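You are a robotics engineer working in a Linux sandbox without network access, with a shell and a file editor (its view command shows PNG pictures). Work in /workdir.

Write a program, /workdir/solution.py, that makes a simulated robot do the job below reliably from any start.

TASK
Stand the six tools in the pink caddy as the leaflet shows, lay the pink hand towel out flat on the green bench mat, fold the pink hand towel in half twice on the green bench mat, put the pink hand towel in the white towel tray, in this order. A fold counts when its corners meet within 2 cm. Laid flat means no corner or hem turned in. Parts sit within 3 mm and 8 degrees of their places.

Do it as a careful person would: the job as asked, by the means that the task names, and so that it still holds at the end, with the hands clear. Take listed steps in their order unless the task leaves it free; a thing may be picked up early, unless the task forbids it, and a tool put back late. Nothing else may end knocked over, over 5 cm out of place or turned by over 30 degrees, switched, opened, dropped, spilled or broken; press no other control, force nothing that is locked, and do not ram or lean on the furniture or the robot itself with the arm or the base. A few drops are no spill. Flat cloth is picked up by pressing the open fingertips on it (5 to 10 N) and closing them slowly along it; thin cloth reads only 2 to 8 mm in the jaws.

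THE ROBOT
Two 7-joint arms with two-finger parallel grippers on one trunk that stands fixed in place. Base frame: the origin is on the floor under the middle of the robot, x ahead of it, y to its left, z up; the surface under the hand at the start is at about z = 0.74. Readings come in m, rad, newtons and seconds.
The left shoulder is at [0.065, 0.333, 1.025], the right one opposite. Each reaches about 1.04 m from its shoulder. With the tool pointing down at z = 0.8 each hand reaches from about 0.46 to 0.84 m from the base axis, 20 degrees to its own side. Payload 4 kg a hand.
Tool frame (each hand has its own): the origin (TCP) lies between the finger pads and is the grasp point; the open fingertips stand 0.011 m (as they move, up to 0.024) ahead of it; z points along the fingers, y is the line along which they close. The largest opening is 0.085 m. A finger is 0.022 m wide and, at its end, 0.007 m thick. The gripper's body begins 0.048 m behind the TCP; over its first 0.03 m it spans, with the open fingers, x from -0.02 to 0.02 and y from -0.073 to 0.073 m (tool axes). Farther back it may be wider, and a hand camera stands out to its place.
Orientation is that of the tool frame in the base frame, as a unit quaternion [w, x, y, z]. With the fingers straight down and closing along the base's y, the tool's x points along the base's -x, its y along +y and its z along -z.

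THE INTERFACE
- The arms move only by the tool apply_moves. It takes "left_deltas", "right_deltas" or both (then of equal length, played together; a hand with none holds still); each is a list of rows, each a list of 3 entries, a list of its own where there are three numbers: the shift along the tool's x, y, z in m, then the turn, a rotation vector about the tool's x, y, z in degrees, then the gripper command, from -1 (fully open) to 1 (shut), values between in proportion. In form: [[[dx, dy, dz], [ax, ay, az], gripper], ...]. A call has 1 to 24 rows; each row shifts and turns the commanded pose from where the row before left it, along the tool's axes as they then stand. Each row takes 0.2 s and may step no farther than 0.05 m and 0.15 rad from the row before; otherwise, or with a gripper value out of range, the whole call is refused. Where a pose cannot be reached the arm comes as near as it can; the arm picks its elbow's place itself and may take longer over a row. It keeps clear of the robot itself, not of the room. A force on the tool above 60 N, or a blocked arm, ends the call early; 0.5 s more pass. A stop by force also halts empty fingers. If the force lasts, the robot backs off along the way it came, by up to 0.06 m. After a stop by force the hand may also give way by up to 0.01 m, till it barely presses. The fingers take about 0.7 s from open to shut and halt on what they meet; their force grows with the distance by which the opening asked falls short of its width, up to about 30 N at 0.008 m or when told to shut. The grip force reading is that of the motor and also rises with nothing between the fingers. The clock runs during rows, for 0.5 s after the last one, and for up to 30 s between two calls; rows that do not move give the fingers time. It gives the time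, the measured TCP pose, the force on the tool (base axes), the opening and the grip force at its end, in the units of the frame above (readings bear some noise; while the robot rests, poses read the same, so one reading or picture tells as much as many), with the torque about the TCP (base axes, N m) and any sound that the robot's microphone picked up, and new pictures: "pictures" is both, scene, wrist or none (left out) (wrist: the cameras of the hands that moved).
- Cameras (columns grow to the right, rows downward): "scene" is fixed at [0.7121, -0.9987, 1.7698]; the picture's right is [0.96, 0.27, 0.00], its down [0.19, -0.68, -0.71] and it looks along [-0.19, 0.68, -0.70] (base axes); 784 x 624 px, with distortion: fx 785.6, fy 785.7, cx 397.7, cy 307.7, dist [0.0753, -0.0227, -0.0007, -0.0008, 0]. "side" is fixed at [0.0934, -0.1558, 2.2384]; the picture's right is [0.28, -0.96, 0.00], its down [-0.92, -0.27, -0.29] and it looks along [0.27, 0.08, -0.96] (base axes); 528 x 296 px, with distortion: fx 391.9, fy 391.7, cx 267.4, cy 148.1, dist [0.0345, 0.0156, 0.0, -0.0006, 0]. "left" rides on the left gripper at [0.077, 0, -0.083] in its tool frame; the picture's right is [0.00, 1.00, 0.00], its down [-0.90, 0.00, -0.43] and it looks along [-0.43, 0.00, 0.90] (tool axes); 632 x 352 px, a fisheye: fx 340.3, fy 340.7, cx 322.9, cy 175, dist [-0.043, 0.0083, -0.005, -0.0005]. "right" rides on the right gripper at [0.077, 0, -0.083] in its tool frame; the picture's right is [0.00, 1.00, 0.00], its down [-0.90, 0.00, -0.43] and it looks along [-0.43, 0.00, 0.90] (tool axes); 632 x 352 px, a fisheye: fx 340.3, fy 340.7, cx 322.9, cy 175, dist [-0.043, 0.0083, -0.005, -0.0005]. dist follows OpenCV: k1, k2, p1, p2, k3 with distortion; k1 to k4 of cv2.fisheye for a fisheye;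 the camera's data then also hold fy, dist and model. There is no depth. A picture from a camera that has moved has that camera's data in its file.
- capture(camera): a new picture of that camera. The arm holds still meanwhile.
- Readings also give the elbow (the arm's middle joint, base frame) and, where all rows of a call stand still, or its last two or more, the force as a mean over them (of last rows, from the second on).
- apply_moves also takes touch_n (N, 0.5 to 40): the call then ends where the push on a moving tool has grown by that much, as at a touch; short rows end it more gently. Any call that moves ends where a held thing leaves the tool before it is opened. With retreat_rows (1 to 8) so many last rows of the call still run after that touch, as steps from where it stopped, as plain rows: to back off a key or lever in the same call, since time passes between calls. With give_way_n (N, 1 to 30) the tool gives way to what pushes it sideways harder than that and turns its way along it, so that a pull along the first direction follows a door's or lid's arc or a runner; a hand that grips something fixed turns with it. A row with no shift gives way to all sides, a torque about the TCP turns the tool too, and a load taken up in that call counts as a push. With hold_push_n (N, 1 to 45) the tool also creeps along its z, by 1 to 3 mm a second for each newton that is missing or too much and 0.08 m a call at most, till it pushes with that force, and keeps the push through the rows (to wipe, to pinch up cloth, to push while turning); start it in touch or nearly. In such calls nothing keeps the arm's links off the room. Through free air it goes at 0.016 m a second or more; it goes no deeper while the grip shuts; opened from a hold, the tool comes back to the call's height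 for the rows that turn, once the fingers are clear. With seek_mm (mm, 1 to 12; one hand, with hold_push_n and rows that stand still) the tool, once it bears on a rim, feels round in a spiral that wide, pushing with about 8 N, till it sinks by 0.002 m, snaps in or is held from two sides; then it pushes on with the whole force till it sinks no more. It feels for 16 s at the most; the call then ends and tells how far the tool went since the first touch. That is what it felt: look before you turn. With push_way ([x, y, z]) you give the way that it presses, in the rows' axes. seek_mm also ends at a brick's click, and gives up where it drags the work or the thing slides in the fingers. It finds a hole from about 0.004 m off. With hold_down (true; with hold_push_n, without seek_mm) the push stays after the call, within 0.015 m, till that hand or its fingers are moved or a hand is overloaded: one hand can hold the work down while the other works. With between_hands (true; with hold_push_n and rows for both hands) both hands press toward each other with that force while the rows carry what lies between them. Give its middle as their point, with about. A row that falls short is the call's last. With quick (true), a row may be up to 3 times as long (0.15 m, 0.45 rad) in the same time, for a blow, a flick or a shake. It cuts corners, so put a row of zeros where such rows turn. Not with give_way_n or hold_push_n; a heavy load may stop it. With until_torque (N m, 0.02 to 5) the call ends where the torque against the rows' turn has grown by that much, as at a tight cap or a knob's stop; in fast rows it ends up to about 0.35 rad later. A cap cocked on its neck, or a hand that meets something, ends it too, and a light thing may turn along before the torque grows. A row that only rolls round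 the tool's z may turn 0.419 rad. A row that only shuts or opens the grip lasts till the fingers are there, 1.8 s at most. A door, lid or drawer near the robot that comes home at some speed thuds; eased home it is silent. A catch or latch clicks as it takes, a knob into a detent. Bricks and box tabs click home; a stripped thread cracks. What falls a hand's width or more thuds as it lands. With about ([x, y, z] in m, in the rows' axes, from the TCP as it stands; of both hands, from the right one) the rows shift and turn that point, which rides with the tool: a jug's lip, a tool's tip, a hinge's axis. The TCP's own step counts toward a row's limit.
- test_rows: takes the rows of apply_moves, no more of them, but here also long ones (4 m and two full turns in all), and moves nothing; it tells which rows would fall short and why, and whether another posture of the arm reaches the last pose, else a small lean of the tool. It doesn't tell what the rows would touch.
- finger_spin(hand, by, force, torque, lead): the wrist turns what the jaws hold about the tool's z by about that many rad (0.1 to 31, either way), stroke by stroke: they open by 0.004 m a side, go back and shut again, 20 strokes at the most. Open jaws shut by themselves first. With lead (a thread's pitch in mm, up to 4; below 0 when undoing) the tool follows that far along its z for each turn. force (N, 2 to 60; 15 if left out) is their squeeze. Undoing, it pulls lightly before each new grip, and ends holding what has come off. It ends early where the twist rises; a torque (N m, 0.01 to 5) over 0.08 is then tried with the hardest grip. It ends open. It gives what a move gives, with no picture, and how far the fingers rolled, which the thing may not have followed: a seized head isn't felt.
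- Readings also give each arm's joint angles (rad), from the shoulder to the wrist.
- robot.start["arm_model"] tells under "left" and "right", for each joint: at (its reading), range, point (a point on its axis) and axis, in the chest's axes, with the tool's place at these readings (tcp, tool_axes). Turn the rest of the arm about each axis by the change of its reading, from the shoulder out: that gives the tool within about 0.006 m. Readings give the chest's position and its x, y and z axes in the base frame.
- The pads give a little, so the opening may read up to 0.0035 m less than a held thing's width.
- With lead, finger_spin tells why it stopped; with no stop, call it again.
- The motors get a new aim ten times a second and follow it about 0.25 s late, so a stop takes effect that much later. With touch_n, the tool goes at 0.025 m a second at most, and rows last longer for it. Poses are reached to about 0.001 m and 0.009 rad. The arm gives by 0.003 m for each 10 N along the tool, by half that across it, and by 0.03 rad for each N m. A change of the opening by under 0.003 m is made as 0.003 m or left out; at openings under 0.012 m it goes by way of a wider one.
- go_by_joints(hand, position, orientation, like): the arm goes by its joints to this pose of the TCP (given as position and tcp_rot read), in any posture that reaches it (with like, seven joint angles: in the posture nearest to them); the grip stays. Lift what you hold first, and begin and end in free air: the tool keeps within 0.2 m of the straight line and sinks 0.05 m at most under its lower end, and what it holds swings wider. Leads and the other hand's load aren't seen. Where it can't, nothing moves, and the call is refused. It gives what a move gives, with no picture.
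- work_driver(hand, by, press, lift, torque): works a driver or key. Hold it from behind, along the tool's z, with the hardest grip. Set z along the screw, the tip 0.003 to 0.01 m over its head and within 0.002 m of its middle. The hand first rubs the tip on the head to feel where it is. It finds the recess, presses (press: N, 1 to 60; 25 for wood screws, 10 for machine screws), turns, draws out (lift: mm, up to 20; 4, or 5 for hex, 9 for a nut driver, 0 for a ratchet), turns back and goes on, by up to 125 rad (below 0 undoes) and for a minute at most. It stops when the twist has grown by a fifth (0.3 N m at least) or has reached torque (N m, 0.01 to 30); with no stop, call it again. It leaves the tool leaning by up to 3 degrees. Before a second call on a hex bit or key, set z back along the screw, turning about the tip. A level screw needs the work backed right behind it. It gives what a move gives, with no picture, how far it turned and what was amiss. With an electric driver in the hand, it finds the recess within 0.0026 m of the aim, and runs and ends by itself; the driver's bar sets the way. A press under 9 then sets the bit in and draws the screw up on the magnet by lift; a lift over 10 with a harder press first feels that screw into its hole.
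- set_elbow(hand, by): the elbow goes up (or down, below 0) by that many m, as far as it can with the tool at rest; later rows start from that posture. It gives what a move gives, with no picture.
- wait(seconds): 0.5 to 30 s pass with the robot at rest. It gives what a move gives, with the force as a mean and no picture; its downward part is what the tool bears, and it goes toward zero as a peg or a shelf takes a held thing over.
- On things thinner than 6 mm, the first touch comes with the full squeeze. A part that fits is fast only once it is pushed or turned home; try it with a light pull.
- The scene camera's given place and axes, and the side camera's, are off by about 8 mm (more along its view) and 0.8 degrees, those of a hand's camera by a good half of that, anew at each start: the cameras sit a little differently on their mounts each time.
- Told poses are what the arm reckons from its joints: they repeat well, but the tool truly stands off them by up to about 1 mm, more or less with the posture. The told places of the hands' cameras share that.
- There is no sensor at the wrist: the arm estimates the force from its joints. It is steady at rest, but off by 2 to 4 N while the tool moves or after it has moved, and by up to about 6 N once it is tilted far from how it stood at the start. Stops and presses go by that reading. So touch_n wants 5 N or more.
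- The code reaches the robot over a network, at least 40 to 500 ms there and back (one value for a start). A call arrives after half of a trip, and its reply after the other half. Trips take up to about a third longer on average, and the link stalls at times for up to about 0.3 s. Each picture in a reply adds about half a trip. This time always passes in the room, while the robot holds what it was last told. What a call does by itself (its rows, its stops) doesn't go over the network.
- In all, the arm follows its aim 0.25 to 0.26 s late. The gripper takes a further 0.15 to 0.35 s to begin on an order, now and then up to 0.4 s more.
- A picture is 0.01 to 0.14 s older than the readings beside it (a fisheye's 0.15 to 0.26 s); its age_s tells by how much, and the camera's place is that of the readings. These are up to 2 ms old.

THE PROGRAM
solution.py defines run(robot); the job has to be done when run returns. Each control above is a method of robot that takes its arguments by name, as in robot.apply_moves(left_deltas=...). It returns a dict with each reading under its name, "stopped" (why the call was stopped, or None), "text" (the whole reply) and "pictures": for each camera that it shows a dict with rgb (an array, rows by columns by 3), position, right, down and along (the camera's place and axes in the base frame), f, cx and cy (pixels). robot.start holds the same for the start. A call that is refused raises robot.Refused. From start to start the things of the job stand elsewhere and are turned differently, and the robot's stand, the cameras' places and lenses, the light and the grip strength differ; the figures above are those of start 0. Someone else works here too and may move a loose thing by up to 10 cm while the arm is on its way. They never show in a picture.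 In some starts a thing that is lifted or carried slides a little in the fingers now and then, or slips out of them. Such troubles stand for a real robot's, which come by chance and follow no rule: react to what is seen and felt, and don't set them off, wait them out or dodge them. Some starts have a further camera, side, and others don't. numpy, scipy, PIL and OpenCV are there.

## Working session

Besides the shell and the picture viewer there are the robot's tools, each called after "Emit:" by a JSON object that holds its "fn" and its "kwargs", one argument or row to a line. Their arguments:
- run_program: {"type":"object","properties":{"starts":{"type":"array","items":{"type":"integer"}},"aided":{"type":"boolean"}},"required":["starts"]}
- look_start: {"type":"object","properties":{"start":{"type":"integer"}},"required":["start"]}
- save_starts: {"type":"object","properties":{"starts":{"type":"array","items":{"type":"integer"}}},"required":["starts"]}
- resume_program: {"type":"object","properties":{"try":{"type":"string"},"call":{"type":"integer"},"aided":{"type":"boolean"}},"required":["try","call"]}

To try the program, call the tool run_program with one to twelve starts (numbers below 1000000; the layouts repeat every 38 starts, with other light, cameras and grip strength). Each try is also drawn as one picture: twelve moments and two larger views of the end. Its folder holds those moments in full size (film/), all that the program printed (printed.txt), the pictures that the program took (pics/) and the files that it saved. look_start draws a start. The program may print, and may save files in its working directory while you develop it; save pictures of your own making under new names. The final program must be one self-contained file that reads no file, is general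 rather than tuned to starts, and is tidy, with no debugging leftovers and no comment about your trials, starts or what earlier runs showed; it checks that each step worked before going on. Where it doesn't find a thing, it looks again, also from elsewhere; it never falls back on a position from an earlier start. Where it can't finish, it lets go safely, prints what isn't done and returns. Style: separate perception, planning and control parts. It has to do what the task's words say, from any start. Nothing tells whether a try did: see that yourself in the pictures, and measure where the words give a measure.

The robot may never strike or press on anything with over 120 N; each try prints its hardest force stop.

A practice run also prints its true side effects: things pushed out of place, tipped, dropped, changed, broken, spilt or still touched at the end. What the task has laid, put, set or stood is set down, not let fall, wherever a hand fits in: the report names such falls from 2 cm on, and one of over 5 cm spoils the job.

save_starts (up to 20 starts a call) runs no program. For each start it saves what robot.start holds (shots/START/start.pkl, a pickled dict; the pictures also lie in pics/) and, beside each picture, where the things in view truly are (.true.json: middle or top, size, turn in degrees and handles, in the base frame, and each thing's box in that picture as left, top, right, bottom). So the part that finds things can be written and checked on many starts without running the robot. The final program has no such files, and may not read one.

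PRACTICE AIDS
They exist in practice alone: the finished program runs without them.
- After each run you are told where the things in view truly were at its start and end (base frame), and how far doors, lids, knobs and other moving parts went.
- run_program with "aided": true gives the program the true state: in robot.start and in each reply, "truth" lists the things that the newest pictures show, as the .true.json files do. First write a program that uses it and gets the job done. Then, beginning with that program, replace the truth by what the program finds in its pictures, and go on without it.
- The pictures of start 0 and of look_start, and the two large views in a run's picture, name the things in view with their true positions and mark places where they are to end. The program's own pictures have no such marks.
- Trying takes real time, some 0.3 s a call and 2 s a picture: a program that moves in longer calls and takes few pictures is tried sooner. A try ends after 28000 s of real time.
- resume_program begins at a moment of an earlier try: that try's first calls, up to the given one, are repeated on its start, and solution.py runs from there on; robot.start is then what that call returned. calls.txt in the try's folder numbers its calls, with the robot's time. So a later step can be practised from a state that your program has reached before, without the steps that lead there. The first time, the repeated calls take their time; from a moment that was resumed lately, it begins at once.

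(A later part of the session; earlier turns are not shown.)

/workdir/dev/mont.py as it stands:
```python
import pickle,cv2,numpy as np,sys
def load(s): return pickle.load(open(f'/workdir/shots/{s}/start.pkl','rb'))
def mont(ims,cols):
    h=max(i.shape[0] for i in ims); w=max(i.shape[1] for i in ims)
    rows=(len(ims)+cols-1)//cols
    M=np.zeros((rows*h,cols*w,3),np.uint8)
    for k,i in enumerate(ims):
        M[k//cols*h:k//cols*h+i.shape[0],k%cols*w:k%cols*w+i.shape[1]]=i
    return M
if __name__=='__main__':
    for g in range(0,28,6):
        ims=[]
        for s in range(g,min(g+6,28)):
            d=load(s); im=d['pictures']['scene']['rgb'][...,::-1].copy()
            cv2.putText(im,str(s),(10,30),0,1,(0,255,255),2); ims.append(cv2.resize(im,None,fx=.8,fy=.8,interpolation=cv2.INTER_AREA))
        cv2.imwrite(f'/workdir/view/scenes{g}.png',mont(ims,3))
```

```bash
cd /workdir && cut -c1-330 runs/006_start0/log.txt | head -95
```

```text
   0.0     1 mat [ 0.49  -0.055  0.74 ] yaw 0.0 z [0. 0. 1.]
   7.9    10   #1 go_by   | r [0.41, -0.3854, 1.0404] F=[0.4, 0.4, 0.3] w=0.0851 gf=0.0  
  16.1    19   #2 go_by   | l [0.4685, 0.2745, 1.0634] F=[0.9, -0.8, -2.8] w=0.0851 gf=0.0  
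  16.1    21   #3 capture left
  16.1    21 find caddy [0.5291 0.3472 0.74  ] yaw -109.4 z [0. 0. 1.] TRUE [0.533, 0.343, 0.76] yaw -109.0 tilt 0 z [0.74, 0.78]
  16.1    22 find parts board [0.3787 0.2713 0.74  ] yaw -99.4 z [0. 0. 1.] TRUE [0.385, 0.267, 0.752] yaw -99.0 tilt 0 z [0.74, 0.764]
  18.8    24   #4 go_by   | l [0.5286, 0.3478, 0.9069] F=[0.8, -0.4, -0.9] w=0.0851 gf=0.0  
  18.8    26   #5 capture left
  23.8    30   #6 go_by   | l [0.529, 0.3474, 0.9075] F=[-1.3, 1.0, -1.6] w=0.0851 gf=0.0  
  23.8    32   #7 capture left
  28.8    36   #8 go_by   | l [0.5298, 0.347, 0.9075] F=[0.9, 0.4, 0.5] w=0.0851 gf=0.0  
  28.8    38   #9 capture left
  28.8    38 calibrate [  1.   -3.7   2.4   6.2   0.5  -1.    4.2  -2.7  -1.7  -2.7 -16.   -2.7] 972 / 1069
  31.4    41   #10 go_by   | l [0.3561, 0.2632, 0.9867] F=[0.2, -0.2, -2.3] w=0.0851 gf=0.1  
  31.4    42   #11 capture left
  36.5    47   #12 go_by   | l [0.3832, 0.2476, 0.987] F=[-0.5, 0.5, 0.0] w=0.0851 gf=0.1  
  36.5    49   #13 capture left
  41.4    53   #14 go_by   | l [0.4026, 0.2712, 0.9869] F=[0.1, -0.6, -1.2] w=0.0851 gf=0.0  
  41.4    55   #15 capture left
  41.4    55 find parts board [0.3848 0.2683 0.74  ] yaw -99.5 z [0. 0. 1.] TRUE [0.385, 0.267, 0.752] yaw -99.0 tilt 0 z [0.74, 0.764]
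  41.4    56 find almond oil bottle [0.3814 0.2475 0.744 ] yaw -99.5 z [0. 0. 1.] TRUE [0.381, 0.247, 0.784] yaw -99.0 tilt 0 z [0.744, 0.824]
  41.4    57 find shine block [0.3678 0.1673 0.744 ] yaw -99.6 z [0. 0. 1.] TRUE [0.368, 0.167, 0.789] yaw -99.0 tilt 0 z [0.744, 0.834]
  41.4    58 find dusting brush [0.2936 0.2976 0.74  ] yaw 18.7 z [0. 0. 1.] TRUE [0.293, 0.296, 0.789] yaw 137.0 tilt 0 z [0.74, 0.839]
  41.4    59 find glass nail file [0.3745 0.2068 0.744 ] yaw -99.4 z [0. 0. 1.] TRUE [0.375, 0.206, 0.806] yaw -99.0 tilt 0 z [0.744, 0.869]
  41.4    61 find balm stick [0.3948 0.3276 0.744 ] yaw -99.4 z [0. 0. 1.] TRUE [0.395, 0.327, 0.781] yaw -99.0 tilt 0 z [0.744, 0.818]
  41.4    62 find corrector pen [0.3873 0.2879 0.744 ] yaw -99.7 z [0. 0. 1.] TRUE [0.39, 0.287, 0.8] yaw -99.0 tilt 0 z [0.744, 0.856]
  41.4    63 plan almond oil bottle (Grip(turn=0, pitch=0, height=0.051), 0)
  54.1    74   #16 go_by   | l [0.3823, 0.253, 0.9265] F=[-0.7, -0.7, 0.1] w=0.0851 gf=0.0  
  54.1    76   #17 capture left
  54.1    77 track parts board 88 / 92 [-0.1  0.4 -3.5] [0.3847 0.2686 0.74  ] yaw -99.7 z [0. 0. 1.] TRUE [0.385, 0.267, 0.752] yaw -99.0 tilt 0 z [0.74, 0.764]
  54.1    77 track almond oil bottle 66 / 110 [-0.3 -0.1  0. ] [0.3811 0.2474 0.744 ] yaw -99.5 z [0. 0. 1.] TRUE [0.381, 0.247, 0.784] yaw -99.0 tilt 0 z [0.744, 0.824]
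  54.1    77 track shine block 101 / 106 [0.  0.8 7.1] [0.3679 0.1681 0.744 ] yaw -99.2 z [0. 0. 1.] TRUE [0.368, 0.167, 0.789] yaw -99.0 tilt 0 z [0.744, 0.834]
  54.1    77 track dusting brush 66 / 190 [  0.3   0.2 -11.2] [0.294  0.2979 0.74  ] yaw 18.0 z [0. 0. 1.] TRUE [0.293, 0.296, 0.789] yaw 137.0 tilt 0 z [0.74, 0.839]
  54.1    77 track glass nail file 89 / 126 [ -0.1   0.4 -22.2] [0.3744 0.2072 0.744 ] yaw -100.7 z [0. 0. 1.] TRUE [0.375, 0.206, 0.806] yaw -99.0 tilt 0 z [0.744, 0.869]
  54.1    77 track balm stick 31 / 32 [-0.3 -0.1 -0.3] [0.3945 0.3276 0.744 ] yaw -99.4 z [0. 0. 1.] TRUE [0.395, 0.327, 0.781] yaw -99.0 tilt 0 z [0.744, 0.818]
  54.1    77 track corrector pen 79 / 121 [-0.1 -0.2 70.5] [0.3872 0.2877 0.744 ] yaw -95.7 z [0. 0. 1.] TRUE [0.39, 0.287, 0.8] yaw -99.0 tilt 0 z [0.744, 0.856]
  56.1    79   #18 apply 1  | l [0.3823, 0.2531, 0.9266] F=[-0.8, 0.2, -0.4] w=0.0304 gf=0.0  
  57.5    81   #19 apply 4  | l [0.3811, 0.2475, 0.8591] F=[1.2, -0.5, -1.4] w=0.0304 gf=0.1  
  57.5    82   #20 capture left
  57.5    82 track almond oil bottle 44 / 58 [ 0.2 -0.6 -0. ] [0.3813 0.2468 0.744 ] yaw -99.5 z [0. 0. 1.] TRUE [0.381, 0.247, 0.784] yaw -99.0 tilt 0 z [0.744, 0.824]
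  58.7    83   #21 apply 2  | l [0.3813, 0.2468, 0.8593] F=[0.8, -0.6, -0.9] w=0.0304 gf=0.1  
  59.8    85   #22 apply 2  | l [0.3814, 0.2468, 0.8592] F=[0.8, -0.7, -0.9] w=0.0304 gf=0.0  
  60.8    86   #23 apply 2  | l [0.381, 0.2467, 0.8581] F=[0.5, 0.5, -1.6] w=0.0304 gf=0.0  
  63.0    89   #24 apply 8 {'touch_n': 9} | l [0.3811, 0.2467, 0.819] F=[-1.4, -0.7, 0.5] w=0.0304 gf=0.1  
  65.8    93   #25 apply 7  | l [0.3811, 0.2468, 0.819] F=[-1.4, -0.6, 0.6] w=0.0161 gf=28.9  
  67.0    96   #26 apply 3  | l [0.3812, 0.2472, 0.8493] F=[-0.5, -0.5, -1.8] w=0.0161 gf=29.2  
  68.7    99   #27 apply 5  | l [0.3814, 0.2469, 0.9683] F=[-0.3, 0.3, -1.2] w=0.0161 gf=29.4  
  71.3   103   #28 go_by   | l [0.5647, 0.4346, 0.9678] F=[0.0, 0.5, -2.2] w=0.0161 gf=29.1  
  71.3   106   #29 capture left
  71.3   106 held almond oil bottle 13 / 75 change [-0.8  0.   0.1] [ 0.  -0.2 -0. ] now [-0.0008  0.      0.0751] world [0.5646 0.4339 0.8927] yaw -109.2 z [-0.     0.002  1.   ] centre [0.5645 0.434  0.9327] TRUE [0.565, 0.435, 0.933] yaw -109.0 tilt 1 z [0.893, 0.973]
  71.3   106 track caddy 116 / 135 [ 0.1 -0.3  9.2] [0.5333 0.3441 0.74  ] yaw -109.0 z [0. 0. 1.] TRUE [0.533, 0.343, 0.76] yaw -109.0 tilt 0 z [0.74, 0.78]
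  73.5   109   #30 apply 6  | l [0.564, 0.433, 0.867] F=[1.3, -0.4, -0.5] w=0.0156 gf=29.5  
  73.5   110   #31 capture left
  73.5   111 held almond oil bottle 10 / 75 change [-0.6 -0.1  0.2] [-0. -0. -0.] now [-0.0006 -0.0001  0.0752] world [0.5637 0.4325 0.7918] yaw -109.3 z [ 0. -0.  1.] centre [0.5637 0.4325 0.8318] TRUE [0.564, 0.433, 0.832] yaw -109.0 tilt 0 z [0.792, 0.872]
  73.5   111 track caddy 57 / 103 [ -0.5   0.1 -12.4] [0.5328 0.3443 0.74  ] yaw -109.7 z [0. 0. 1.] TRUE [0.533, 0.343, 0.76] yaw -109.0 tilt 0 z [0.74, 0.78]
  75.0   112   #32 apply 2  | l [0.5652, 0.4335, 0.8593] F=[-0.2, -0.8, -0.2] w=0.0156 gf=29.0  
  76.0   114   #33 apply 2  | l [0.5652, 0.4345, 0.8592] F=[-0.9, -1.4, -0.2] w=0.0156 gf=29.5  
  77.0   115   #34 apply 2  | l [0.5643, 0.4329, 0.8591] F=[-1.3, -1.1, -0.8] w=0.0156 gf=29.2  
  79.9   122   #35 apply 11 {'touch_n': 8} | l [0.5646, 0.4331, 0.8271] F=[-1.6, -0.3, 0.3] w=0.0156 gf=29.6 stopped in row 11 (left hand): the force on the tool changed by as much as was asked; the commanded pose now lies on the row's line, as far along as the tool got ["stopped in row 11 (left hand): the force on the tool chan
  81.1   124   #36 apply 3 {'touch_n': 20} | l [0.5653, 0.433, 0.8266] F=[-6.4, -1.0, 17.5] w=0.0161 gf=29.3  
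  84.0   128   #37 apply 4  | l [0.5649, 0.433, 0.8267] F=[-1.6, 0.3, -0.6] w=0.0297 gf=0.1  
  85.6   130   #38 apply 4  | l [0.5642, 0.4336, 0.9062] F=[-0.2, 0.9, -1.1] w=0.0297 gf=0.0  
  87.6   133   #39 apply 3  | l [0.5642, 0.4336, 0.906] F=[-0.1, 0.9, -1.0] w=0.0851 gf=0.1  
  87.6   134   #40 capture left
  87.6   134 track almond oil bottle 40 / 100 [-1.  -2.4 -0. ] [0.5639 0.4313 0.744 ] yaw -109.7 z [0. 0. 1.] TRUE [0.565, 0.433, 0.792] yaw -109.0 tilt 0 z [0.752, 0.832]
  87.6   134 plan shine block (Grip(turn=180, pitch=0, height=0.054), 0)
  95.2   144   #41 go_by   | l [0.3668, 0.1619, 0.9269] F=[0.4, 0.6, -0.4] w=0.0851 gf=0.2  
  95.2   147   #42 capture left
  95.2   147 track parts board 163 / 165 [-0.1 -0.5 -1.5] [0.3847 0.2678 0.74  ] yaw -99.5 z [0. 0. 1.] TRUE [0.385, 0.267, 0.752] yaw -99.0 tilt 0 z [0.74, 0.764]
  95.2   147 track almond oil bottle 0 / 0 [0. 0. 0.] [0.5648 0.4337 0.744 ] yaw -109.7 z [0. 0. 1.] TRUE [0.565, 0.433, 0.792] yaw -109.0 tilt 0 z [0.752, 0.832]
  95.2   147 track shine block 105 / 106 [0.  0.3 2.3] [0.3679 0.1676 0.744 ] yaw -99.5 z [0. 0. 1.] TRUE [0.368, 0.167, 0.789] yaw -99.0 tilt 0 z [0.744, 0.834]
  95.2   147 track dusting brush 90 / 104 [   0.     0.6 -148.5] [0.2937 0.2982 0.74  ] yaw 10.2 z [0. 0. 1.] TRUE [0.293, 0.296, 0.789] yaw 137.0 tilt 0 z [0.74, 0.839]
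  95.2   147 track glass nail file 79 / 97 [-0.  -0.1 -0. ] [0.3744 0.2066 0.744 ] yaw -99.4 z [0. 0. 1.] TRUE [0.375, 0.206, 0.806] yaw -99.0 tilt 0 z [0.744, 0.869]
  95.2   147 track balm stick 0 / 0 [0. 0. 0.] [0.3948 0.3276 0.744 ] yaw -99.4 z [0. 0. 1.] TRUE [0.394, 0.327, 0.781] yaw -99.0 tilt 0 z [0.744, 0.818]
  95.2   147 track corrector pen 84 / 114 [  0.6   2.9 -63. ] [0.3879 0.2909 0.744 ] yaw -103.3 z [0. 0. 1.] TRUE [0.389, 0.287, 0.8] yaw -99.0 tilt 0 z [0.744, 0.856]
  97.0   149   #43 apply 1  | l [0.367, 0.162, 0.9269] F=[0.4, 0.6, -0.3] w=0.0384 gf=0.1  
  98.2   151   #44 apply 3  | l [0.3677, 0.1675, 0.8684] F=[-0.7, 0.4, -1.5] w=0.0384 gf=0.0  
  98.2   152   #45 capture left
  98.2   152 track shine block 101 / 106 [-0.3  0.5 -0.9] [0.3676 0.1681 0.744 ] yaw -99.6 z [0. 0. 1.] TRUE [0.368, 0.167, 0.789] yaw -99.0 tilt 0 z [0.744, 0.834]
  99.4   154   #46 apply 2  | l [0.3678, 0.1677, 0.8685] F=[0.0, 0.8, -0.4] w=0.0384 gf=0.0  
 100.4   155   #47 apply 2  | l [0.3678, 0.1686, 0.8675] F=[0.5, 0.9, 0.1] w=0.0384 gf=0.0  
 101.5   157   #48 apply 2  | l [0.3668, 0.1682, 0.8679] F=[0.6, 0.1, -0.6] w=0.0384 gf=0.0  
 104.1   161   #49 apply 10 {'touch_n': 9} | l [0.3684, 0.1683, 0.8212] F=[-1.2, -1.2, -2.6] w=0.0384 gf=0.1  
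 107.0   166   #50 apply 7  | l [0.3682, 0.1682, 0.8215] F=[-1.2, -1.4, -2.6] w=0.0196 gf=16.3  
 108.8   171   #51 apply 2  | l [0.3682, 0.1682, 0.8215] F=[-1.2, -1.3, -2.6] w=0.0375 gf=0.1  
 108.8   171 SETBACK the shine block is not rightly between the pads
 110.2   173   #52 apply 4  | l [0.3679, 0.1681, 0.9154] F=[-1.7, 0.8, -1.9] w=0.0375 gf=0.1  
 111.7   175   #53 apply 1  | l [0.3679, 0.168, 0.9151] F=[-1.7, 0.5, -1.7] w=0.0851 gf=0.0  
 116.8   182   #54 go_by   | l [0.4664, 0.259, 1.0631] F=[0.7, 0.4, 0.3] w=0.0851 gf=0.0  
 116.8   184   #55 capture left
 116.8   185 find caddy [0.534 0.345 0.74 ] yaw -109.5 z [0. 0. 1.] TRUE [0.533, 0.343, 0.76] yaw -109.0 tilt 0 z [0.74, 0.78]
 116.8   185 find parts board [0.3851 0.2692 0.74  ] yaw -99.5 z [0. 0. 1.] TRUE [0.385, 0.267, 0.752] yaw -99.0 tilt 0 z [0.74, 0.764]
 126.4   197   #56 go_by   | l [0.3626, 0.2607, 0.9867] F=[2.4, -0.5, -1.3] w=0.0851 gf=0.0  
 126.4   199   #57 capture left
 131.5   205   #58 go_by   | l [0.3893, 0.2459, 0.9872] F=[-0.5, -0.3, -0.7] w=0.0851 gf=0.1  
```

View /workdir/runs/006_start0/film.png

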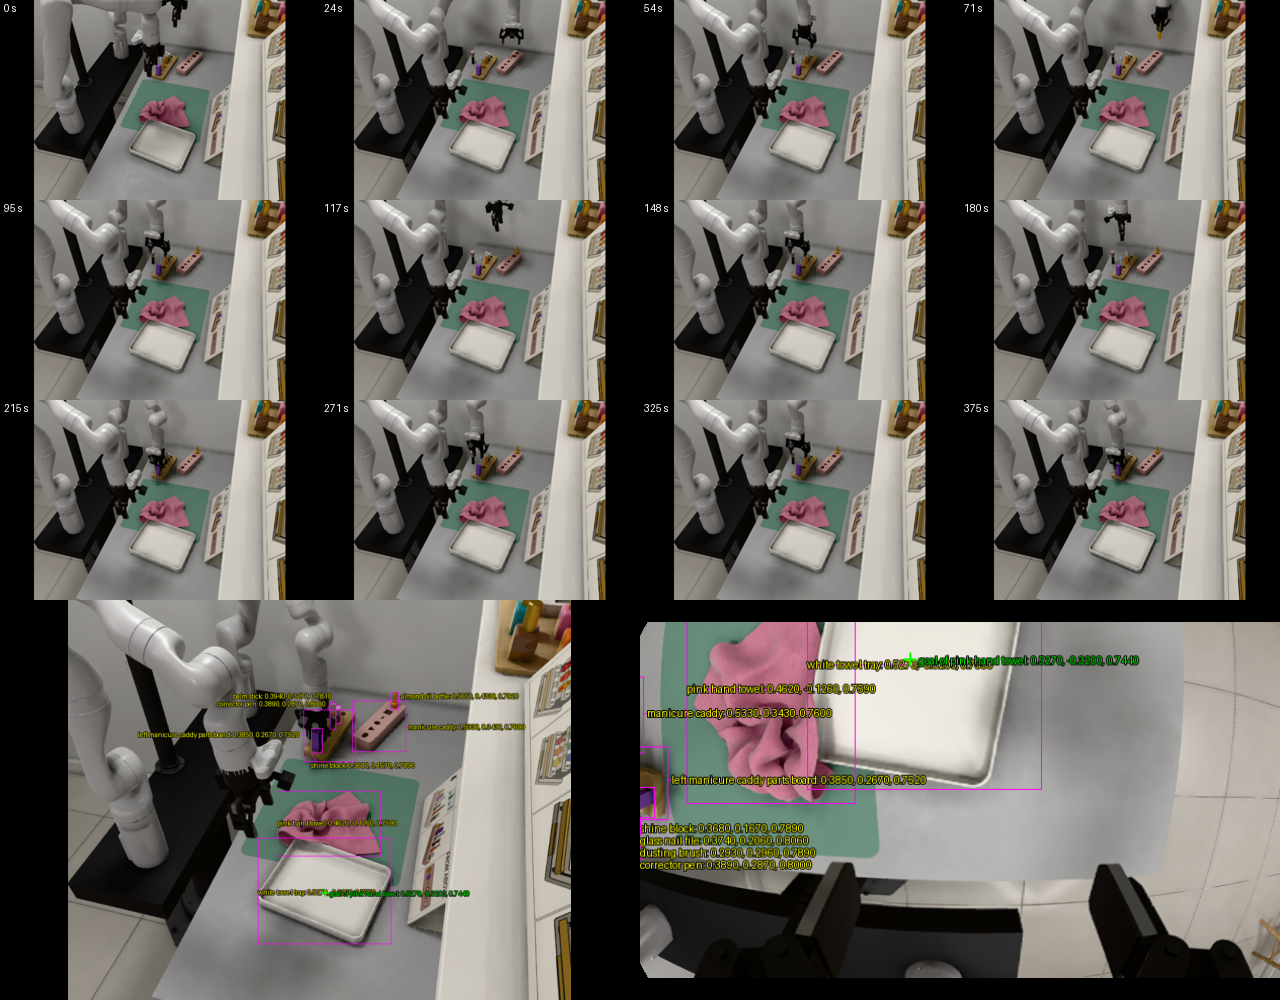

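```bash
cd /workdir && cut -c1-260 runs/006_start10/log.txt | sed -n 24,150p | grep -v "capture\|track [sgdc][hluo]\|track balm"
```

```text
  47.8    72 find glass nail file [0.4341 0.2449 0.744 ] yaw -90.9 z [0. 0. 1.] TRUE [0.435, 0.245, 0.806] yaw -90.0 tilt 0 z [0.744, 0.869]
  47.8    73 find balm stick [0.4357 0.3674 0.744 ] yaw -90.7 z [0. 0. 1.] TRUE [0.437, 0.367, 0.781] yaw -90.0 tilt 0 z [0.744, 0.818]
  47.8    75 find corrector pen [0.4343 0.3272 0.744 ] yaw -90.7 z [0. 0. 1.] TRUE [0.437, 0.327, 0.8] yaw -90.0 tilt 0 z [0.744, 0.856]
  47.8    75 plan almond oil bottle None
  47.8    76 plan almond oil bottle (Grip(turn=0, pitch=-48, height=0.051), 180)
  47.8    76 relay almond oil bottle (Grip(turn=0, pitch=-90, height=0.016), '[0.6858 0.1996 0.753 ] yaw 167.8 z [-0.977  0.212  0.   ]')
  59.4    87   #16 go_by   | l [0.3426, 0.3818, 0.9277] F=[1.7, -0.2, 0.5] w=0.0853 gf=0.0  
  59.4    90 track parts board 51 / 59 [ 0.1 -0.1  0.1] [0.435  0.3068 0.74  ] yaw -90.7 z [0. 0. 1.] TRUE [0.436, 0.307, 0.752] yaw -91.0 tilt 0 z [0.74, 0.764]
  59.4    90 track almond oil bottle 92 / 144 [-0.2 -0.6  0.3] [0.3762 0.3726 0.753 ] yaw 166.0 z [-0.97   0.242  0.   ] TRUE [0.338, 0.382, 0.753] yaw -105.0 tilt 90 z [0.736, 0.769]
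  62.2    92   #18 apply 1  | l [0.3426, 0.3815, 0.9266] F=[1.4, -0.3, 0.8] w=0.0396 gf=0.0  
  64.4    94   #19 apply 6  | l [0.3498, 0.3796, 0.7998] F=[0.6, 0.1, -0.8] w=0.0396 gf=0.0  
  64.4    96 track almond oil bottle 58 / 143 [-1.4  0.3  5.6] [0.3748 0.3729 0.753 ] yaw 166.3 z [-0.972  0.237  0.   ] TRUE [0.338, 0.382, 0.753] yaw -105.0 tilt 90 z [0.736, 0.769]
  66.4    99   #21 apply 2  | l [0.3494, 0.3786, 0.8004] F=[0.8, 0.4, -0.8] w=0.0396 gf=0.1  
  67.8   100   #22 apply 2  | l [0.3482, 0.3795, 0.8005] F=[0.8, -0.2, -0.8] w=0.0396 gf=0.1  
  69.2   102   #23 apply 2  | l [0.3482, 0.3795, 0.7993] F=[0.6, 0.0, -0.4] w=0.0396 gf=0.0  
  71.8   105   #24 apply 8 {'touch_n': 9} | l [0.3489, 0.3794, 0.7634] F=[0.3, 0.0, 0.9] w=0.0396 gf=0.1  
  74.4   108   #25 apply 7  | l [0.349, 0.3794, 0.7638] F=[0.2, 0.3, 1.1] w=0.0252 gf=25.3  
  76.0   111   #26 apply 3  | l [0.349, 0.3798, 0.7941] F=[0.3, -0.2, -2.2] w=0.0252 gf=25.8  
  78.0   114   #27 apply 5  | l [0.3491, 0.379, 0.9171] F=[-0.7, 0.2, -1.8] w=0.0252 gf=26.1  
  82.1   120   #28 go_by   | l [0.6599, 0.2054, 0.9164] F=[0.8, 0.5, 0.5] w=0.0252 gf=25.4  
  84.2   123   #29 apply 6  | l [0.6594, 0.2053, 0.7798] F=[-0.5, -0.3, -2.0] w=0.0252 gf=25.7  
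  86.8   128   #30 apply 7 {'touch_n': 6} | l [0.6594, 0.2054, 0.764] F=[0.2, -0.1, 0.2] w=0.0252 gf=25.7 stopped in row 7 (left hand): the force on the tool changed by as much as was asked; the commanded pose now lies on the row's line, as far along as the to
  89.0   131   #31 apply 4  | l [0.6593, 0.2055, 0.764] F=[0.2, 0.0, -0.3] w=0.0396 gf=0.1  
  91.4   133   #32 apply 7  | l [0.6593, 0.2051, 0.9152] F=[0.3, -0.2, 0.7] w=0.0396 gf=0.1  
  91.4   133 plan almond oil bottle (Grip(turn=0, pitch=-48, height=0.051), 180)
  93.4   136   #33 apply 1  | l [0.6594, 0.2051, 0.9151] F=[0.1, -0.3, 0.7] w=0.0853 gf=0.1  
  94.6   138   #34 apply 1  | l [0.6521, 0.207, 0.927] F=[1.0, -0.2, -0.6] w=0.0853 gf=0.0  
  94.6   140 track parts board 92 / 111 [-0.5  0.8  1.8] [0.4344 0.3076 0.74  ] yaw -90.6 z [0. 0. 1.] TRUE [0.436, 0.307, 0.752] yaw -91.0 tilt 0 z [0.74, 0.764]
  94.6   140 track almond oil bottle 98 / 144 [ 1.6 -0.   1.9] [0.6869 0.1997 0.753 ] yaw 174.0 z [-0.977  0.211  0.006] TRUE [0.648, 0.208, 0.753] yaw -102.0 tilt 90 z [0.736, 0.769]
  97.5   143   #36 apply 1  | l [0.6522, 0.207, 0.927] F=[1.0, -0.2, -0.3] w=0.0296 gf=0.0  
 102.8   151   #37 go_by   | l [0.6136, 0.2157, 0.9174] F=[2.4, 0.6, 0.1] w=0.0296 gf=0.1  
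 104.8   154   #38 apply 5  | l [0.6131, 0.2154, 0.8033] F=[0.8, 0.2, 1.1] w=0.0296 gf=0.0  
 104.8   157 track almond oil bottle 73 / 148 [-2.3  0.2  6.2] [0.6846 0.2    0.753 ] yaw 174.3 z [-0.979  0.205  0.006] TRUE [0.648, 0.208, 0.753] yaw -102.0 tilt 90 z [0.736, 0.769]
 107.0   159   #40 apply 2  | l [0.6107, 0.2151, 0.8022] F=[2.3, 0.2, 1.0] w=0.0296 gf=0.1  
 108.4   161   #41 apply 2  | l [0.6109, 0.2152, 0.8025] F=[2.5, 0.2, 1.0] w=0.0296 gf=0.0  
 109.9   163   #42 apply 2  | l [0.6114, 0.2161, 0.8037] F=[1.7, -0.1, 0.5] w=0.0296 gf=0.1  
 112.4   167   #43 apply 8 {'touch_n': 9} | l [0.6116, 0.2148, 0.7663] F=[0.3, 0.3, 2.5] w=0.0296 gf=0.0  
 115.2   171   #44 apply 7  | l [0.6114, 0.2148, 0.7663] F=[0.3, 0.3, 2.4] w=0.0159 gf=26.6  
 116.8   175   #45 apply 3  | l [0.6113, 0.2147, 0.7957] F=[0.5, 0.9, -0.8] w=0.0159 gf=26.8  
 119.0   179   #46 apply 5  | l [0.6114, 0.215, 0.9201] F=[0.7, 1.0, -1.4] w=0.0159 gf=26.4  
 126.0   193   #47 go_by   | l [0.5805, 0.4764, 0.968] F=[-1.2, -0.1, -1.5] w=0.0159 gf=26.1  
 126.0   196 held almond oil bottle 26 / 115 change [-1.1  0.4  2.8] [ 0.1 -0.9  0.1] now [0.0459 0.0004 0.0623] world [0.5843 0.4913 0.8921] yaw 75.5 z [-0.006 -0.011  1.   ] centre [0.5841 0.4908 0.9321] TRUE [0.584, 0.489, 0.932] yaw -172.0 tilt 1 z [0.892,
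 126.0   196 track caddy 0 / 0 [0. 0. 0.] [0.5596 0.3971 0.74  ] yaw -104.6 z [0. 0. 1.] TRUE [0.561, 0.396, 0.76] yaw -105.0 tilt 0 z [0.74, 0.78]
 129.2   201   #49 apply 6  | l [0.58, 0.4774, 0.8663] F=[-0.1, 1.1, 0.7] w=0.0159 gf=26.4  
 129.2   205 held almond oil bottle 21 / 117 change [-0.7  0.6  2.8] [ 0.1 -0.9  0.1] now [0.0462 0.0005 0.0624] world [0.5832 0.4929 0.7903] yaw 75.3 z [ 0.001 -0.022  1.   ] centre [0.5832 0.492  0.8303] TRUE [0.583, 0.491, 0.83] yaw -172.0 tilt 0 z [0.79, 0
 129.2   205 track caddy 68 / 88 [-0.4 -0.4 -4.6] [0.5592 0.3967 0.74  ] yaw -104.9 z [0. 0. 1.] TRUE [0.561, 0.396, 0.76] yaw -105.0 tilt 0 z [0.74, 0.78]
 131.5   208   #51 apply 2  | l [0.5799, 0.4762, 0.8588] F=[-0.9, 1.0, 0.6] w=0.0159 gf=26.5  
 132.9   211   #52 apply 2  | l [0.5808, 0.4759, 0.8593] F=[-1.4, 0.9, 0.2] w=0.0159 gf=26.6  
 134.3   214   #53 apply 2  | l [0.58, 0.4762, 0.8588] F=[-0.4, 0.8, 0.2] w=0.0159 gf=26.1  
 137.4   219   #54 apply 11 {'touch_n': 8} | l [0.5806, 0.4754, 0.8285] F=[-0.8, 0.6, 0.9] w=0.0159 gf=26.1 stopped in row 11 (left hand): the force on the tool changed by as much as was asked; the commanded pose now lies on the row's line, as far along as the
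 139.1   222   #55 apply 3 {'touch_n': 20} | l [0.5808, 0.4757, 0.8282] F=[-4.0, -2.0, 19.7] w=0.0159 gf=26.8  
 140.8   226   #56 apply 4  | l [0.5797, 0.4763, 0.8549] F=[-1.7, 0.0, -0.1] w=0.0159 gf=26.1  
 143.1   230   #57 apply 6  | l [0.5803, 0.476, 0.9678] F=[-2.5, 0.8, -1.1] w=0.0159 gf=26.7  
 143.1   232 held almond oil bottle 31 / 116 change [-1.2  0.6  2.8] [ 0.1 -1.   0.1] now [0.0458 0.0006 0.0623] world [0.5838 0.4912 0.892 ] yaw 75.2 z [-0.002 -0.014  1.   ] centre [0.5837 0.4906 0.932 ] TRUE [0.584, 0.489, 0.932] yaw -173.0 tilt 0 z [0.892,
 143.1   232 track caddy 0 / 0 [0. 0. 0.] [0.5592 0.3967 0.74  ] yaw -104.9 z [0. 0. 1.] TRUE [0.561, 0.396, 0.76] yaw -105.0 tilt 0 z [0.74, 0.78]
 146.2   236   #59 apply 6  | l [0.5806, 0.4766, 0.8667] F=[-0.4, 0.2, 0.5] w=0.0159 gf=26.8  
 146.2   238 held almond oil bottle 30 / 115 change [-0.1  0.5  2.3] [ 0.1 -0.6  0.1] now [0.0468 0.0005 0.0618] world [0.5838 0.4908 0.7905] yaw 75.3 z [-0.001 -0.011  1.   ] centre [0.5838 0.4904 0.8305] TRUE [0.584, 0.489, 0.83] yaw -173.0 tilt 0 z [0.79, 0
 146.2   238 track caddy 73 / 91 [ 0.3 -0.2  6.7] [0.5595 0.3964 0.74  ] yaw -104.5 z [0. 0. 1.] TRUE [0.561, 0.396, 0.76] yaw -105.0 tilt 0 z [0.74, 0.78]
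 148.5   241   #61 apply 2  | l [0.5797, 0.4754, 0.8584] F=[-0.2, 0.6, 0.5] w=0.0159 gf=26.4  
 149.9   245   #62 apply 2  | l [0.5806, 0.4762, 0.8595] F=[-0.9, 0.7, -0.3] w=0.0159 gf=26.3  
 151.3   247   #63 apply 2  | l [0.5804, 0.4763, 0.8582] F=[-0.8, 0.7, -0.1] w=0.0159 gf=26.4  
 154.6   252   #64 apply 11 {'touch_n': 8} | l [0.5803, 0.4758, 0.8284] F=[-0.4, -0.9, 1.8] w=0.0159 gf=26.4 stopped in row 11 (left hand): the force on the tool changed by as much as was asked; the commanded pose now lies on the row's line, as far along as th
 156.1   255   #65 apply 3 {'touch_n': 20} | l [0.5807, 0.4758, 0.8279] F=[-3.9, -3.1, 19.9] w=0.0159 gf=26.4  
 158.1   259   #66 apply 4  | l [0.5798, 0.4769, 0.8553] F=[-1.0, 0.3, -0.3] w=0.0159 gf=26.4  
 160.2   264   #67 apply 6  | l [0.5811, 0.4749, 0.968] F=[-1.9, 0.5, -1.0] w=0.0159 gf=26.0  
 160.2   266 held almond oil bottle 32 / 116 change [-0.7  0.9  3. ] [ 0.2 -0.9  0.2] now [0.0463 0.0009 0.0625] world [0.5839 0.4904 0.8918] yaw 75.7 z [ 0.002 -0.02   1.   ] centre [0.584  0.4896 0.9318] TRUE [0.584, 0.488, 0.931] yaw -172.0 tilt 1 z [0.891,
 160.2   266 track caddy 0 / 0 [0. 0. 0.] [0.5595 0.3964 0.74  ] yaw -104.5 z [0. 0. 1.] TRUE [0.56, 0.397, 0.76] yaw -105.0 tilt 0 z [0.74, 0.78]
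 163.5   271   #69 apply 6  | l [0.5793, 0.4753, 0.8662] F=[-0.7, 0.0, -0.3] w=0.0159 gf=25.8  
 163.5   274 held almond oil bottle 30 / 113 change [-1.1  0.3  1.9] [ 0.1 -0.7  0.1] now [0.0459 0.0003 0.0615] world [0.583  0.4899 0.791 ] yaw 75.5 z [-0.005 -0.012  1.   ] centre [0.5828 0.4894 0.831 ] TRUE [0.583, 0.489, 0.831] yaw -173.0 tilt 1 z [0.791,
 163.5   274 track caddy 69 / 89 [0.1 0.2 1.4] [0.5595 0.3967 0.74  ] yaw -104.4 z [0. 0. 1.] TRUE [0.56, 0.397, 0.76] yaw -105.0 tilt 0 z [0.74, 0.78]
 165.9   277   #71 apply 2  | l [0.5801, 0.4768, 0.8589] F=[-1.1, 1.0, 0.3] w=0.0159 gf=26.4  
 167.4   279   #72 apply 2  | l [0.5799, 0.4769, 0.8588] F=[-0.6, 0.9, -0.1] w=0.0159 gf=26.0  
 168.7   282   #73 apply 2  | l [0.5808, 0.4756, 0.8589] F=[-0.6, 0.3, -0.3] w=0.0159 gf=26.9  
 172.0   288   #74 apply 11 {'touch_n': 8} | l [0.5802, 0.4756, 0.828] F=[0.1, 0.9, 1.0] w=0.0159 gf=27.1 stopped in row 11 (left hand): the force on the tool changed by as much as was asked; the commanded pose now lies on the row's line, as far along as the t
 173.5   290   #75 apply 3 {'touch_n': 20} | l [0.5807, 0.4758, 0.8277] F=[-3.2, -1.5, 19.5] w=0.0159 gf=25.9  
 175.3   293   #76 apply 4  | l [0.5799, 0.4768, 0.8555] F=[-1.1, 1.4, -1.0] w=0.0159 gf=26.8  
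 175.3   293 SETBACK the almond oil bottle does not go into its socket
 176.9   295   #77 apply 3  | l [0.5799, 0.4767, 0.9179] F=[-0.5, 0.3, -1.6] w=0.0159 gf=26.7  
 178.9   298   #78 apply 1  | l [0.5799, 0.4766, 0.9184] F=[-0.5, 0.2, -0.7] w=0.0853 gf=0.0  
 183.1   302   #79 go_by   | l [0.5155, 0.3078, 1.063] F=[1.2, 0.3, -0.7] w=0.0853 gf=0.0  
 183.1   305 find caddy [0.5602 0.3975 0.74  ] yaw -104.4 z [0. 0. 1.] TRUE [0.56, 0.397, 0.76] yaw -104.0 tilt 0 z [0.74, 0.78]
 183.1   305 find parts board [0.4359 0.3075 0.74  ] yaw -90.6 z [0. 0. 1.] TRUE [0.436, 0.307, 0.752] yaw -91.0 tilt 0 z [0.74, 0.764]
 193.8   314   #81 go_by   | l [0.4138, 0.2994, 0.9876] F=[0.8, -1.4, -0.9] w=0.0853 gf=0.1  
 199.8   321   #83 go_by   | l [0.4402, 0.2837, 0.9874] F=[-0.8, -0.5, -0.1] w=0.0853 gf=0.1  
 205.6   327   #85 go_by   | l [0.4594, 0.3074, 0.9869] F=[0.2, -0.9, -0.3] w=0.0853 gf=0.0  
 205.6   330 find parts board [0.4351 0.3068 0.74  ] yaw -90.7 z [0. 0. 1.] TRUE [0.436, 0.307, 0.752] yaw -91.0 tilt 0 z [0.74, 0.764]
 205.6   331 find almond oil bottle [0.585  0.4933 0.753 ] yaw 40.9 z [0.756 0.655 0.   ] TRUE [0.584, 0.488, 0.792] yaw -172.0 tilt 0 z [0.752, 0.832]
 205.6   332 find shine block [0.4339 0.2046 0.744 ] yaw -90.7 z [0. 0. 1.] TRUE [0.435, 0.205, 0.789] yaw -91.0 tilt 0 z [0.744, 0.834]
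 205.6   333 find dusting brush [0.4364 0.4099 0.744 ] yaw -90.7 z [0. 0. 1.] TRUE [0.437, 0.41, 0.793] yaw -91.0 tilt 0 z [0.744, 0.843]
 205.6   335 find glass nail file [0.4344 0.2447 0.744 ] yaw -90.9 z [0. 0. 1.] TRUE [0.435, 0.245, 0.806] yaw -90.0 tilt 0 z [0.744, 0.869]
 205.6   336 find balm stick [0.4355 0.3676 0.744 ] yaw -90.7 z [0. 0. 1.] TRUE [0.437, 0.367, 0.781] yaw -90.0 tilt 0 z [0.744, 0.818]
 205.6   337 find corrector pen [0.4346 0.327  0.744 ] yaw -90.8 z [0. 0. 1.] TRUE [0.437, 0.327, 0.8] yaw -90.0 tilt 0 z [0.744, 0.856]
 205.6   337 plan almond oil bottle None
 205.6   337 relay almond oil bottle None
 205.6   337 SETBACK the almond oil bottle cannot be gripped where it is
 215.6   346   #87 apply 3  | l [0.5161, 0.3083, 1.0625] F=[-0.1, -0.2, -0.8] w=0.0853 gf=0.1  
 215.6   348 find caddy [0.5601 0.3976 0.74  ] yaw -104.5 z [0. 0. 1.] TRUE [0.56, 0.397, 0.76] yaw -104.0 tilt 0 z [0.74, 0.78]
 215.6   349 find parts board [0.4355 0.3073 0.74  ] yaw -90.6 z [0. 0. 1.] TRUE [0.436, 0.307, 0.752] yaw -91.0 tilt 0 z [0.74, 0.764]
 226.2   362   #89 go_by   | l [0.4131, 0.2992, 0.987] F=[1.1, 0.6, -0.3] w=0.0853 gf=0.1  
 232.2   372   #91 go_by   | l [0.4404, 0.2839, 0.9872] F=[-0.1, 0.7, -0.9] w=0.0853 gf=0.1  
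```

View /workdir/runs/006_start10/film.png

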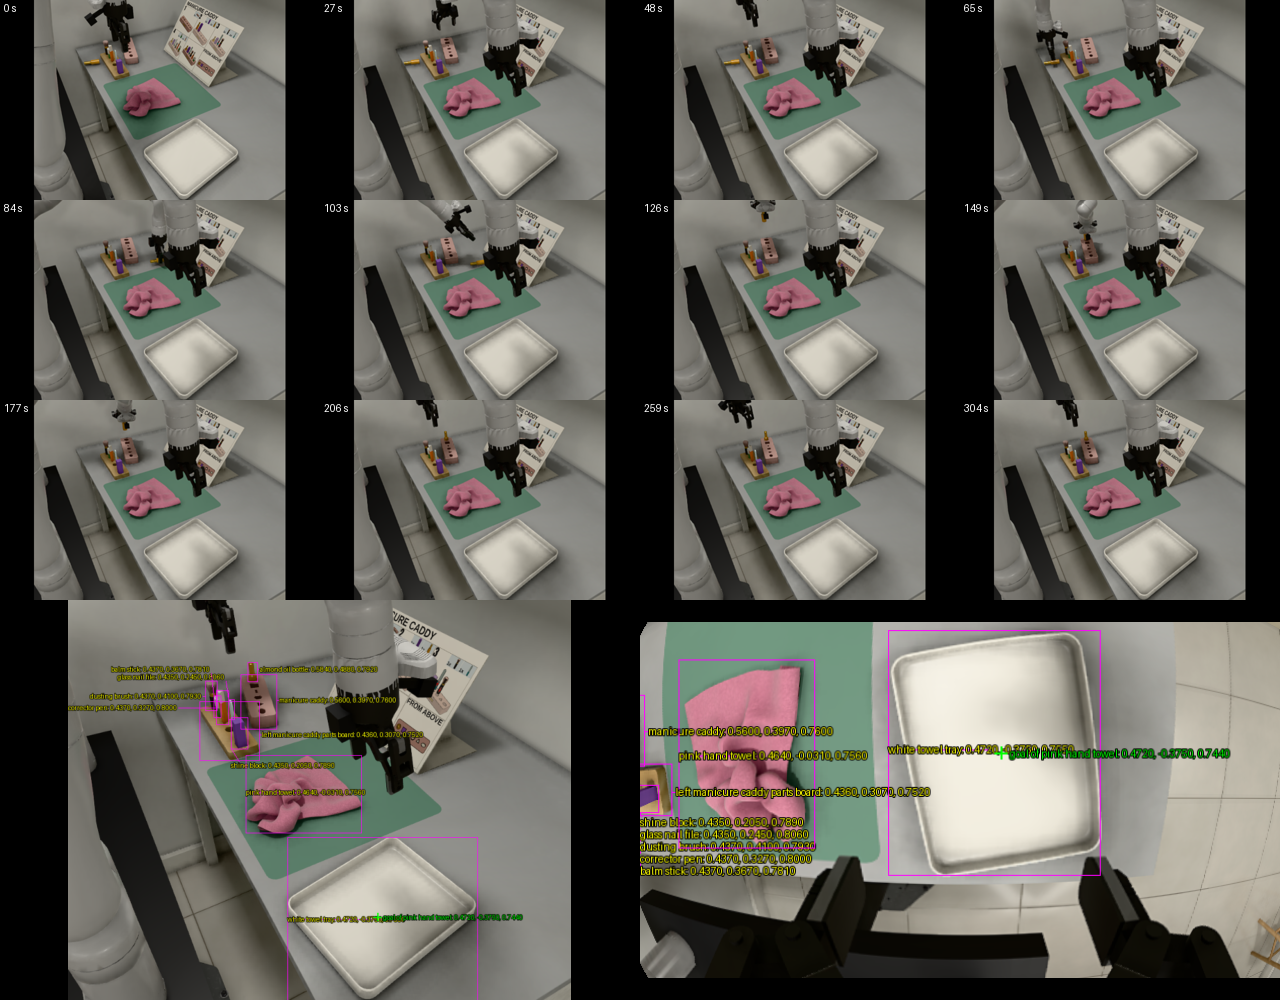

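```bash
cd /workdir && cat dev/show.py dev/L.py dev/lib.py; ls runs/006_start0/pics | head -30; ls runs/006_start10/pics | head -40
```

```text
import sys,cv2,numpy as np,glob
sys.path.insert(0,'/workdir/dev')
from mont import mont
# usage: show.py run scale cols names...
run=glob.glob(f'/workdir/runs/{sys.argv[1]}*')[0]; sc=float(sys.argv[2]); cols=int(sys.argv[3]); ims=[]
for n in sys.argv[4:]:
    for f in sorted(glob.glob(f'{run}/pics/{n}.png')+glob.glob(f'{run}/{n}.png')):
        im=cv2.imread(f); im=cv2.resize(im,None,fx=sc,fy=sc,interpolation=cv2.INTER_CUBIC if sc>1 else cv2.INTER_AREA)
        cv2.putText(im,f.split('/')[-1][:-4],(5,18),0,.6,(0,255,255),1); ims.append(im)
M=mont(ims,cols); cv2.imwrite('/workdir/view/v.png',M); print(M.shape,len(ims))
exec(open('/workdir/dev/lib.py').read())
cal=pickle.load(open('/workdir/dev/cal005.pkl','rb'))
TN={t.name:t for t in TOOLS}
def true_world(T):
    W={}
    for t in TOOLS:
        x=T.get(t.name)
        if x and not x['tilt']: W[t]=upright(x['centre'],x['foot_top_z'][0],x['yaw'])
    for sh,n in((CADDY,'manicure caddy'),(BOARD,'left manicure caddy parts board')): W[sh]=upright(T[n]['centre'],0.74,T[n]['yaw'])
    W[MAT]=upright(T['green bench mat']['top'],0.74,0); W[TRAY]=upright(T['towel tray']['top'],0.74,T['towel tray']['yaw'])
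    return W
def overlay(s,sc=2,im=None,col=(0,255,255)):
    if im is None: im=cv2.resize(s.view.rgb,None,fx=sc,fy=sc,interpolation=cv2.INTER_CUBIC)
    for pts,al,c,mid,h in expected_edges(s):
        for u in s.view.project(s.pose.to_world(pts),s.camera): cv2.circle(im,(int((u[0]+.5)*sc),int((u[1]+.5)*sc)),1 if sc>2 else 0,col,-1)
    return im
def draw(v,W,sc=2):
    im=None
    for sh,P in W.items(): im=overlay(Sighting(v,sh,P,without(W,sh)),sc,im)
    return im

def err(P,Q,per=360):
    if P is None: return 'None'
    return f"({(P.p[0]-Q.p[0])*1e3:.1f},{(P.p[1]-Q.p[1])*1e3:.1f},{(P.p[2]-Q.p[2])*1e3:.0f},{wrap(P.yaw-Q.yaw,per):.1f})"
import json,glob,pickle,sys,os,time
sys.path.insert(0,'/workdir/dev')
for _f in open('/workdir/dev/parts.txt').read().split(): exec(compile(open(f'/workdir/src/{_f}.py').read(),_f,'exec'))
from mont import mont,load
from tab import truth
np.set_printoptions(precision=4,suppress=True,linewidth=200)
def rundir(run): return glob.glob(f'/workdir/runs/{run}')[0]
def readpic(f):
    d=json.load(open(f[:-4]+'.json')); d['rgb']=cv2.imread(f)[...,::-1].copy(); d['file']=f; return d
def pic(run,name): return readpic(f'{rundir(run)}/pics/{name}.png')
def pics(run,cam): return [readpic(f) for f in sorted(glob.glob(f'{rundir(run)}/pics/*_{cam}.png'))]
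def ortho(v,o,ax,ay,w,h,res):
    g=np.array(o)+np.arange(w)[None,:,None]*res*np.array(ax)+np.arange(h)[:,None,None]*res*np.array(ay)
    uv=v.project(g).astype(np.float32); return cv2.remap(v.rgb,uv[...,0],uv[...,1],cv2.INTER_LINEAR)
def save(ims,cols=1,name='v'):
    if not isinstance(ims,list): ims=[ims]
    cv2.imwrite(f'/workdir/view/{name}.png',mont([i[...,::-1] for i in ims],cols))
000_left.json
000_left.png
000_right.json
000_right.png
000_scene.json
000_scene.png
000_side.json
000_side.png
005_left.json
005_left.png
007_left.json
007_left.png
010_left.json
010_left.png
012_left.json
012_left.png
015_left.json
015_left.png
018_left.json
018_left.png
020_left.json
020_left.png
023_left.json
023_left.png
026_left.json
026_left.png
038_left.json
038_left.png
040_left.json
040_left.png
000_left.json
000_left.png
000_right.json
000_right.png
000_scene.json
000_scene.png
000_side.json
000_side.png
005_left.json
005_left.png
007_left.json
007_left.png
010_left.json
010_left.png
013_left.json
013_left.png
015_left.json
015_left.png
018_left.json
018_left.png
021_left.json
021_left.png
024_left.json
024_left.png
027_left.json
027_left.png
047_left.json
047_left.png
053_left.json
053_left.png
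065_left.json
065_left.png
067_left.json
067_left.png
077_left.json
077_left.png
079_left.json
079_left.png
089_left.json
089_left.png
```

```bash
cd /workdir && python3 - <<'E'
import cv2,sys
sys.path.insert(0,'dev')
from mont import mont
fs=['runs/006_start0/pics/026_left.png','runs/006_start0/pics/038_left.png','runs/006_start0/pics/040_left.png','runs/006_start0/pics/049_left.png','runs/006_start10/pics/065_left.png','runs/006_start10/pics/067_left.png']
import os
ims=[cv2.imread(f) for f in fs if os.path.exists(f)]
cv2.imwrite('view/v.png',mont(ims,2))
E
ls runs/006_start0/pics | sed -n 27,44p | grep png; head -50 runs/006_start0/calls.txt | cut -c1-150
```

```text
038_left.png
040_left.png
051_left.png
054_left.png
057_left.png
070_left.png
073_left.png
075_left.png
078_left.png
1 7.9 s go_by_joints
2 16.1 s go_by_joints
3 16.2 s capture
4 18.8 s go_by_joints
5 18.9 s capture
6 23.8 s go_by_joints
7 23.9 s capture
8 28.8 s go_by_joints
9 28.9 s capture
10 31.4 s go_by_joints
11 31.6 s capture
12 36.5 s go_by_joints
13 36.7 s capture
14 41.4 s go_by_joints
15 41.5 s capture
16 54.1 s go_by_joints
17 54.2 s capture
18 56.1 s apply_moves
19 57.5 s apply_moves
20 57.6 s capture
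21 58.7 s apply_moves
22 59.8 s apply_moves
23 60.8 s apply_moves
24 63.0 s apply_moves
25 65.8 s apply_moves
26 67.0 s apply_moves
27 68.7 s apply_moves
28 71.3 s go_by_joints
29 71.4 s capture
30 73.5 s apply_moves
31 73.7 s capture
32 75.0 s apply_moves
33 76.0 s apply_moves
34 77.0 s apply_moves
35 79.9 s apply_moves
36 81.1 s apply_moves
37 84.0 s apply_moves
38 85.6 s apply_moves
39 87.6 s apply_moves
40 87.7 s capture
41 95.2 s go_by_joints
42 95.3 s capture
43 97.0 s apply_moves
44 98.2 s apply_moves
45 98.3 s capture
46 99.4 s apply_moves
47 100.4 s apply_moves
48 101.5 s apply_moves
49 104.1 s apply_moves
50 107.0 s apply_moves
```

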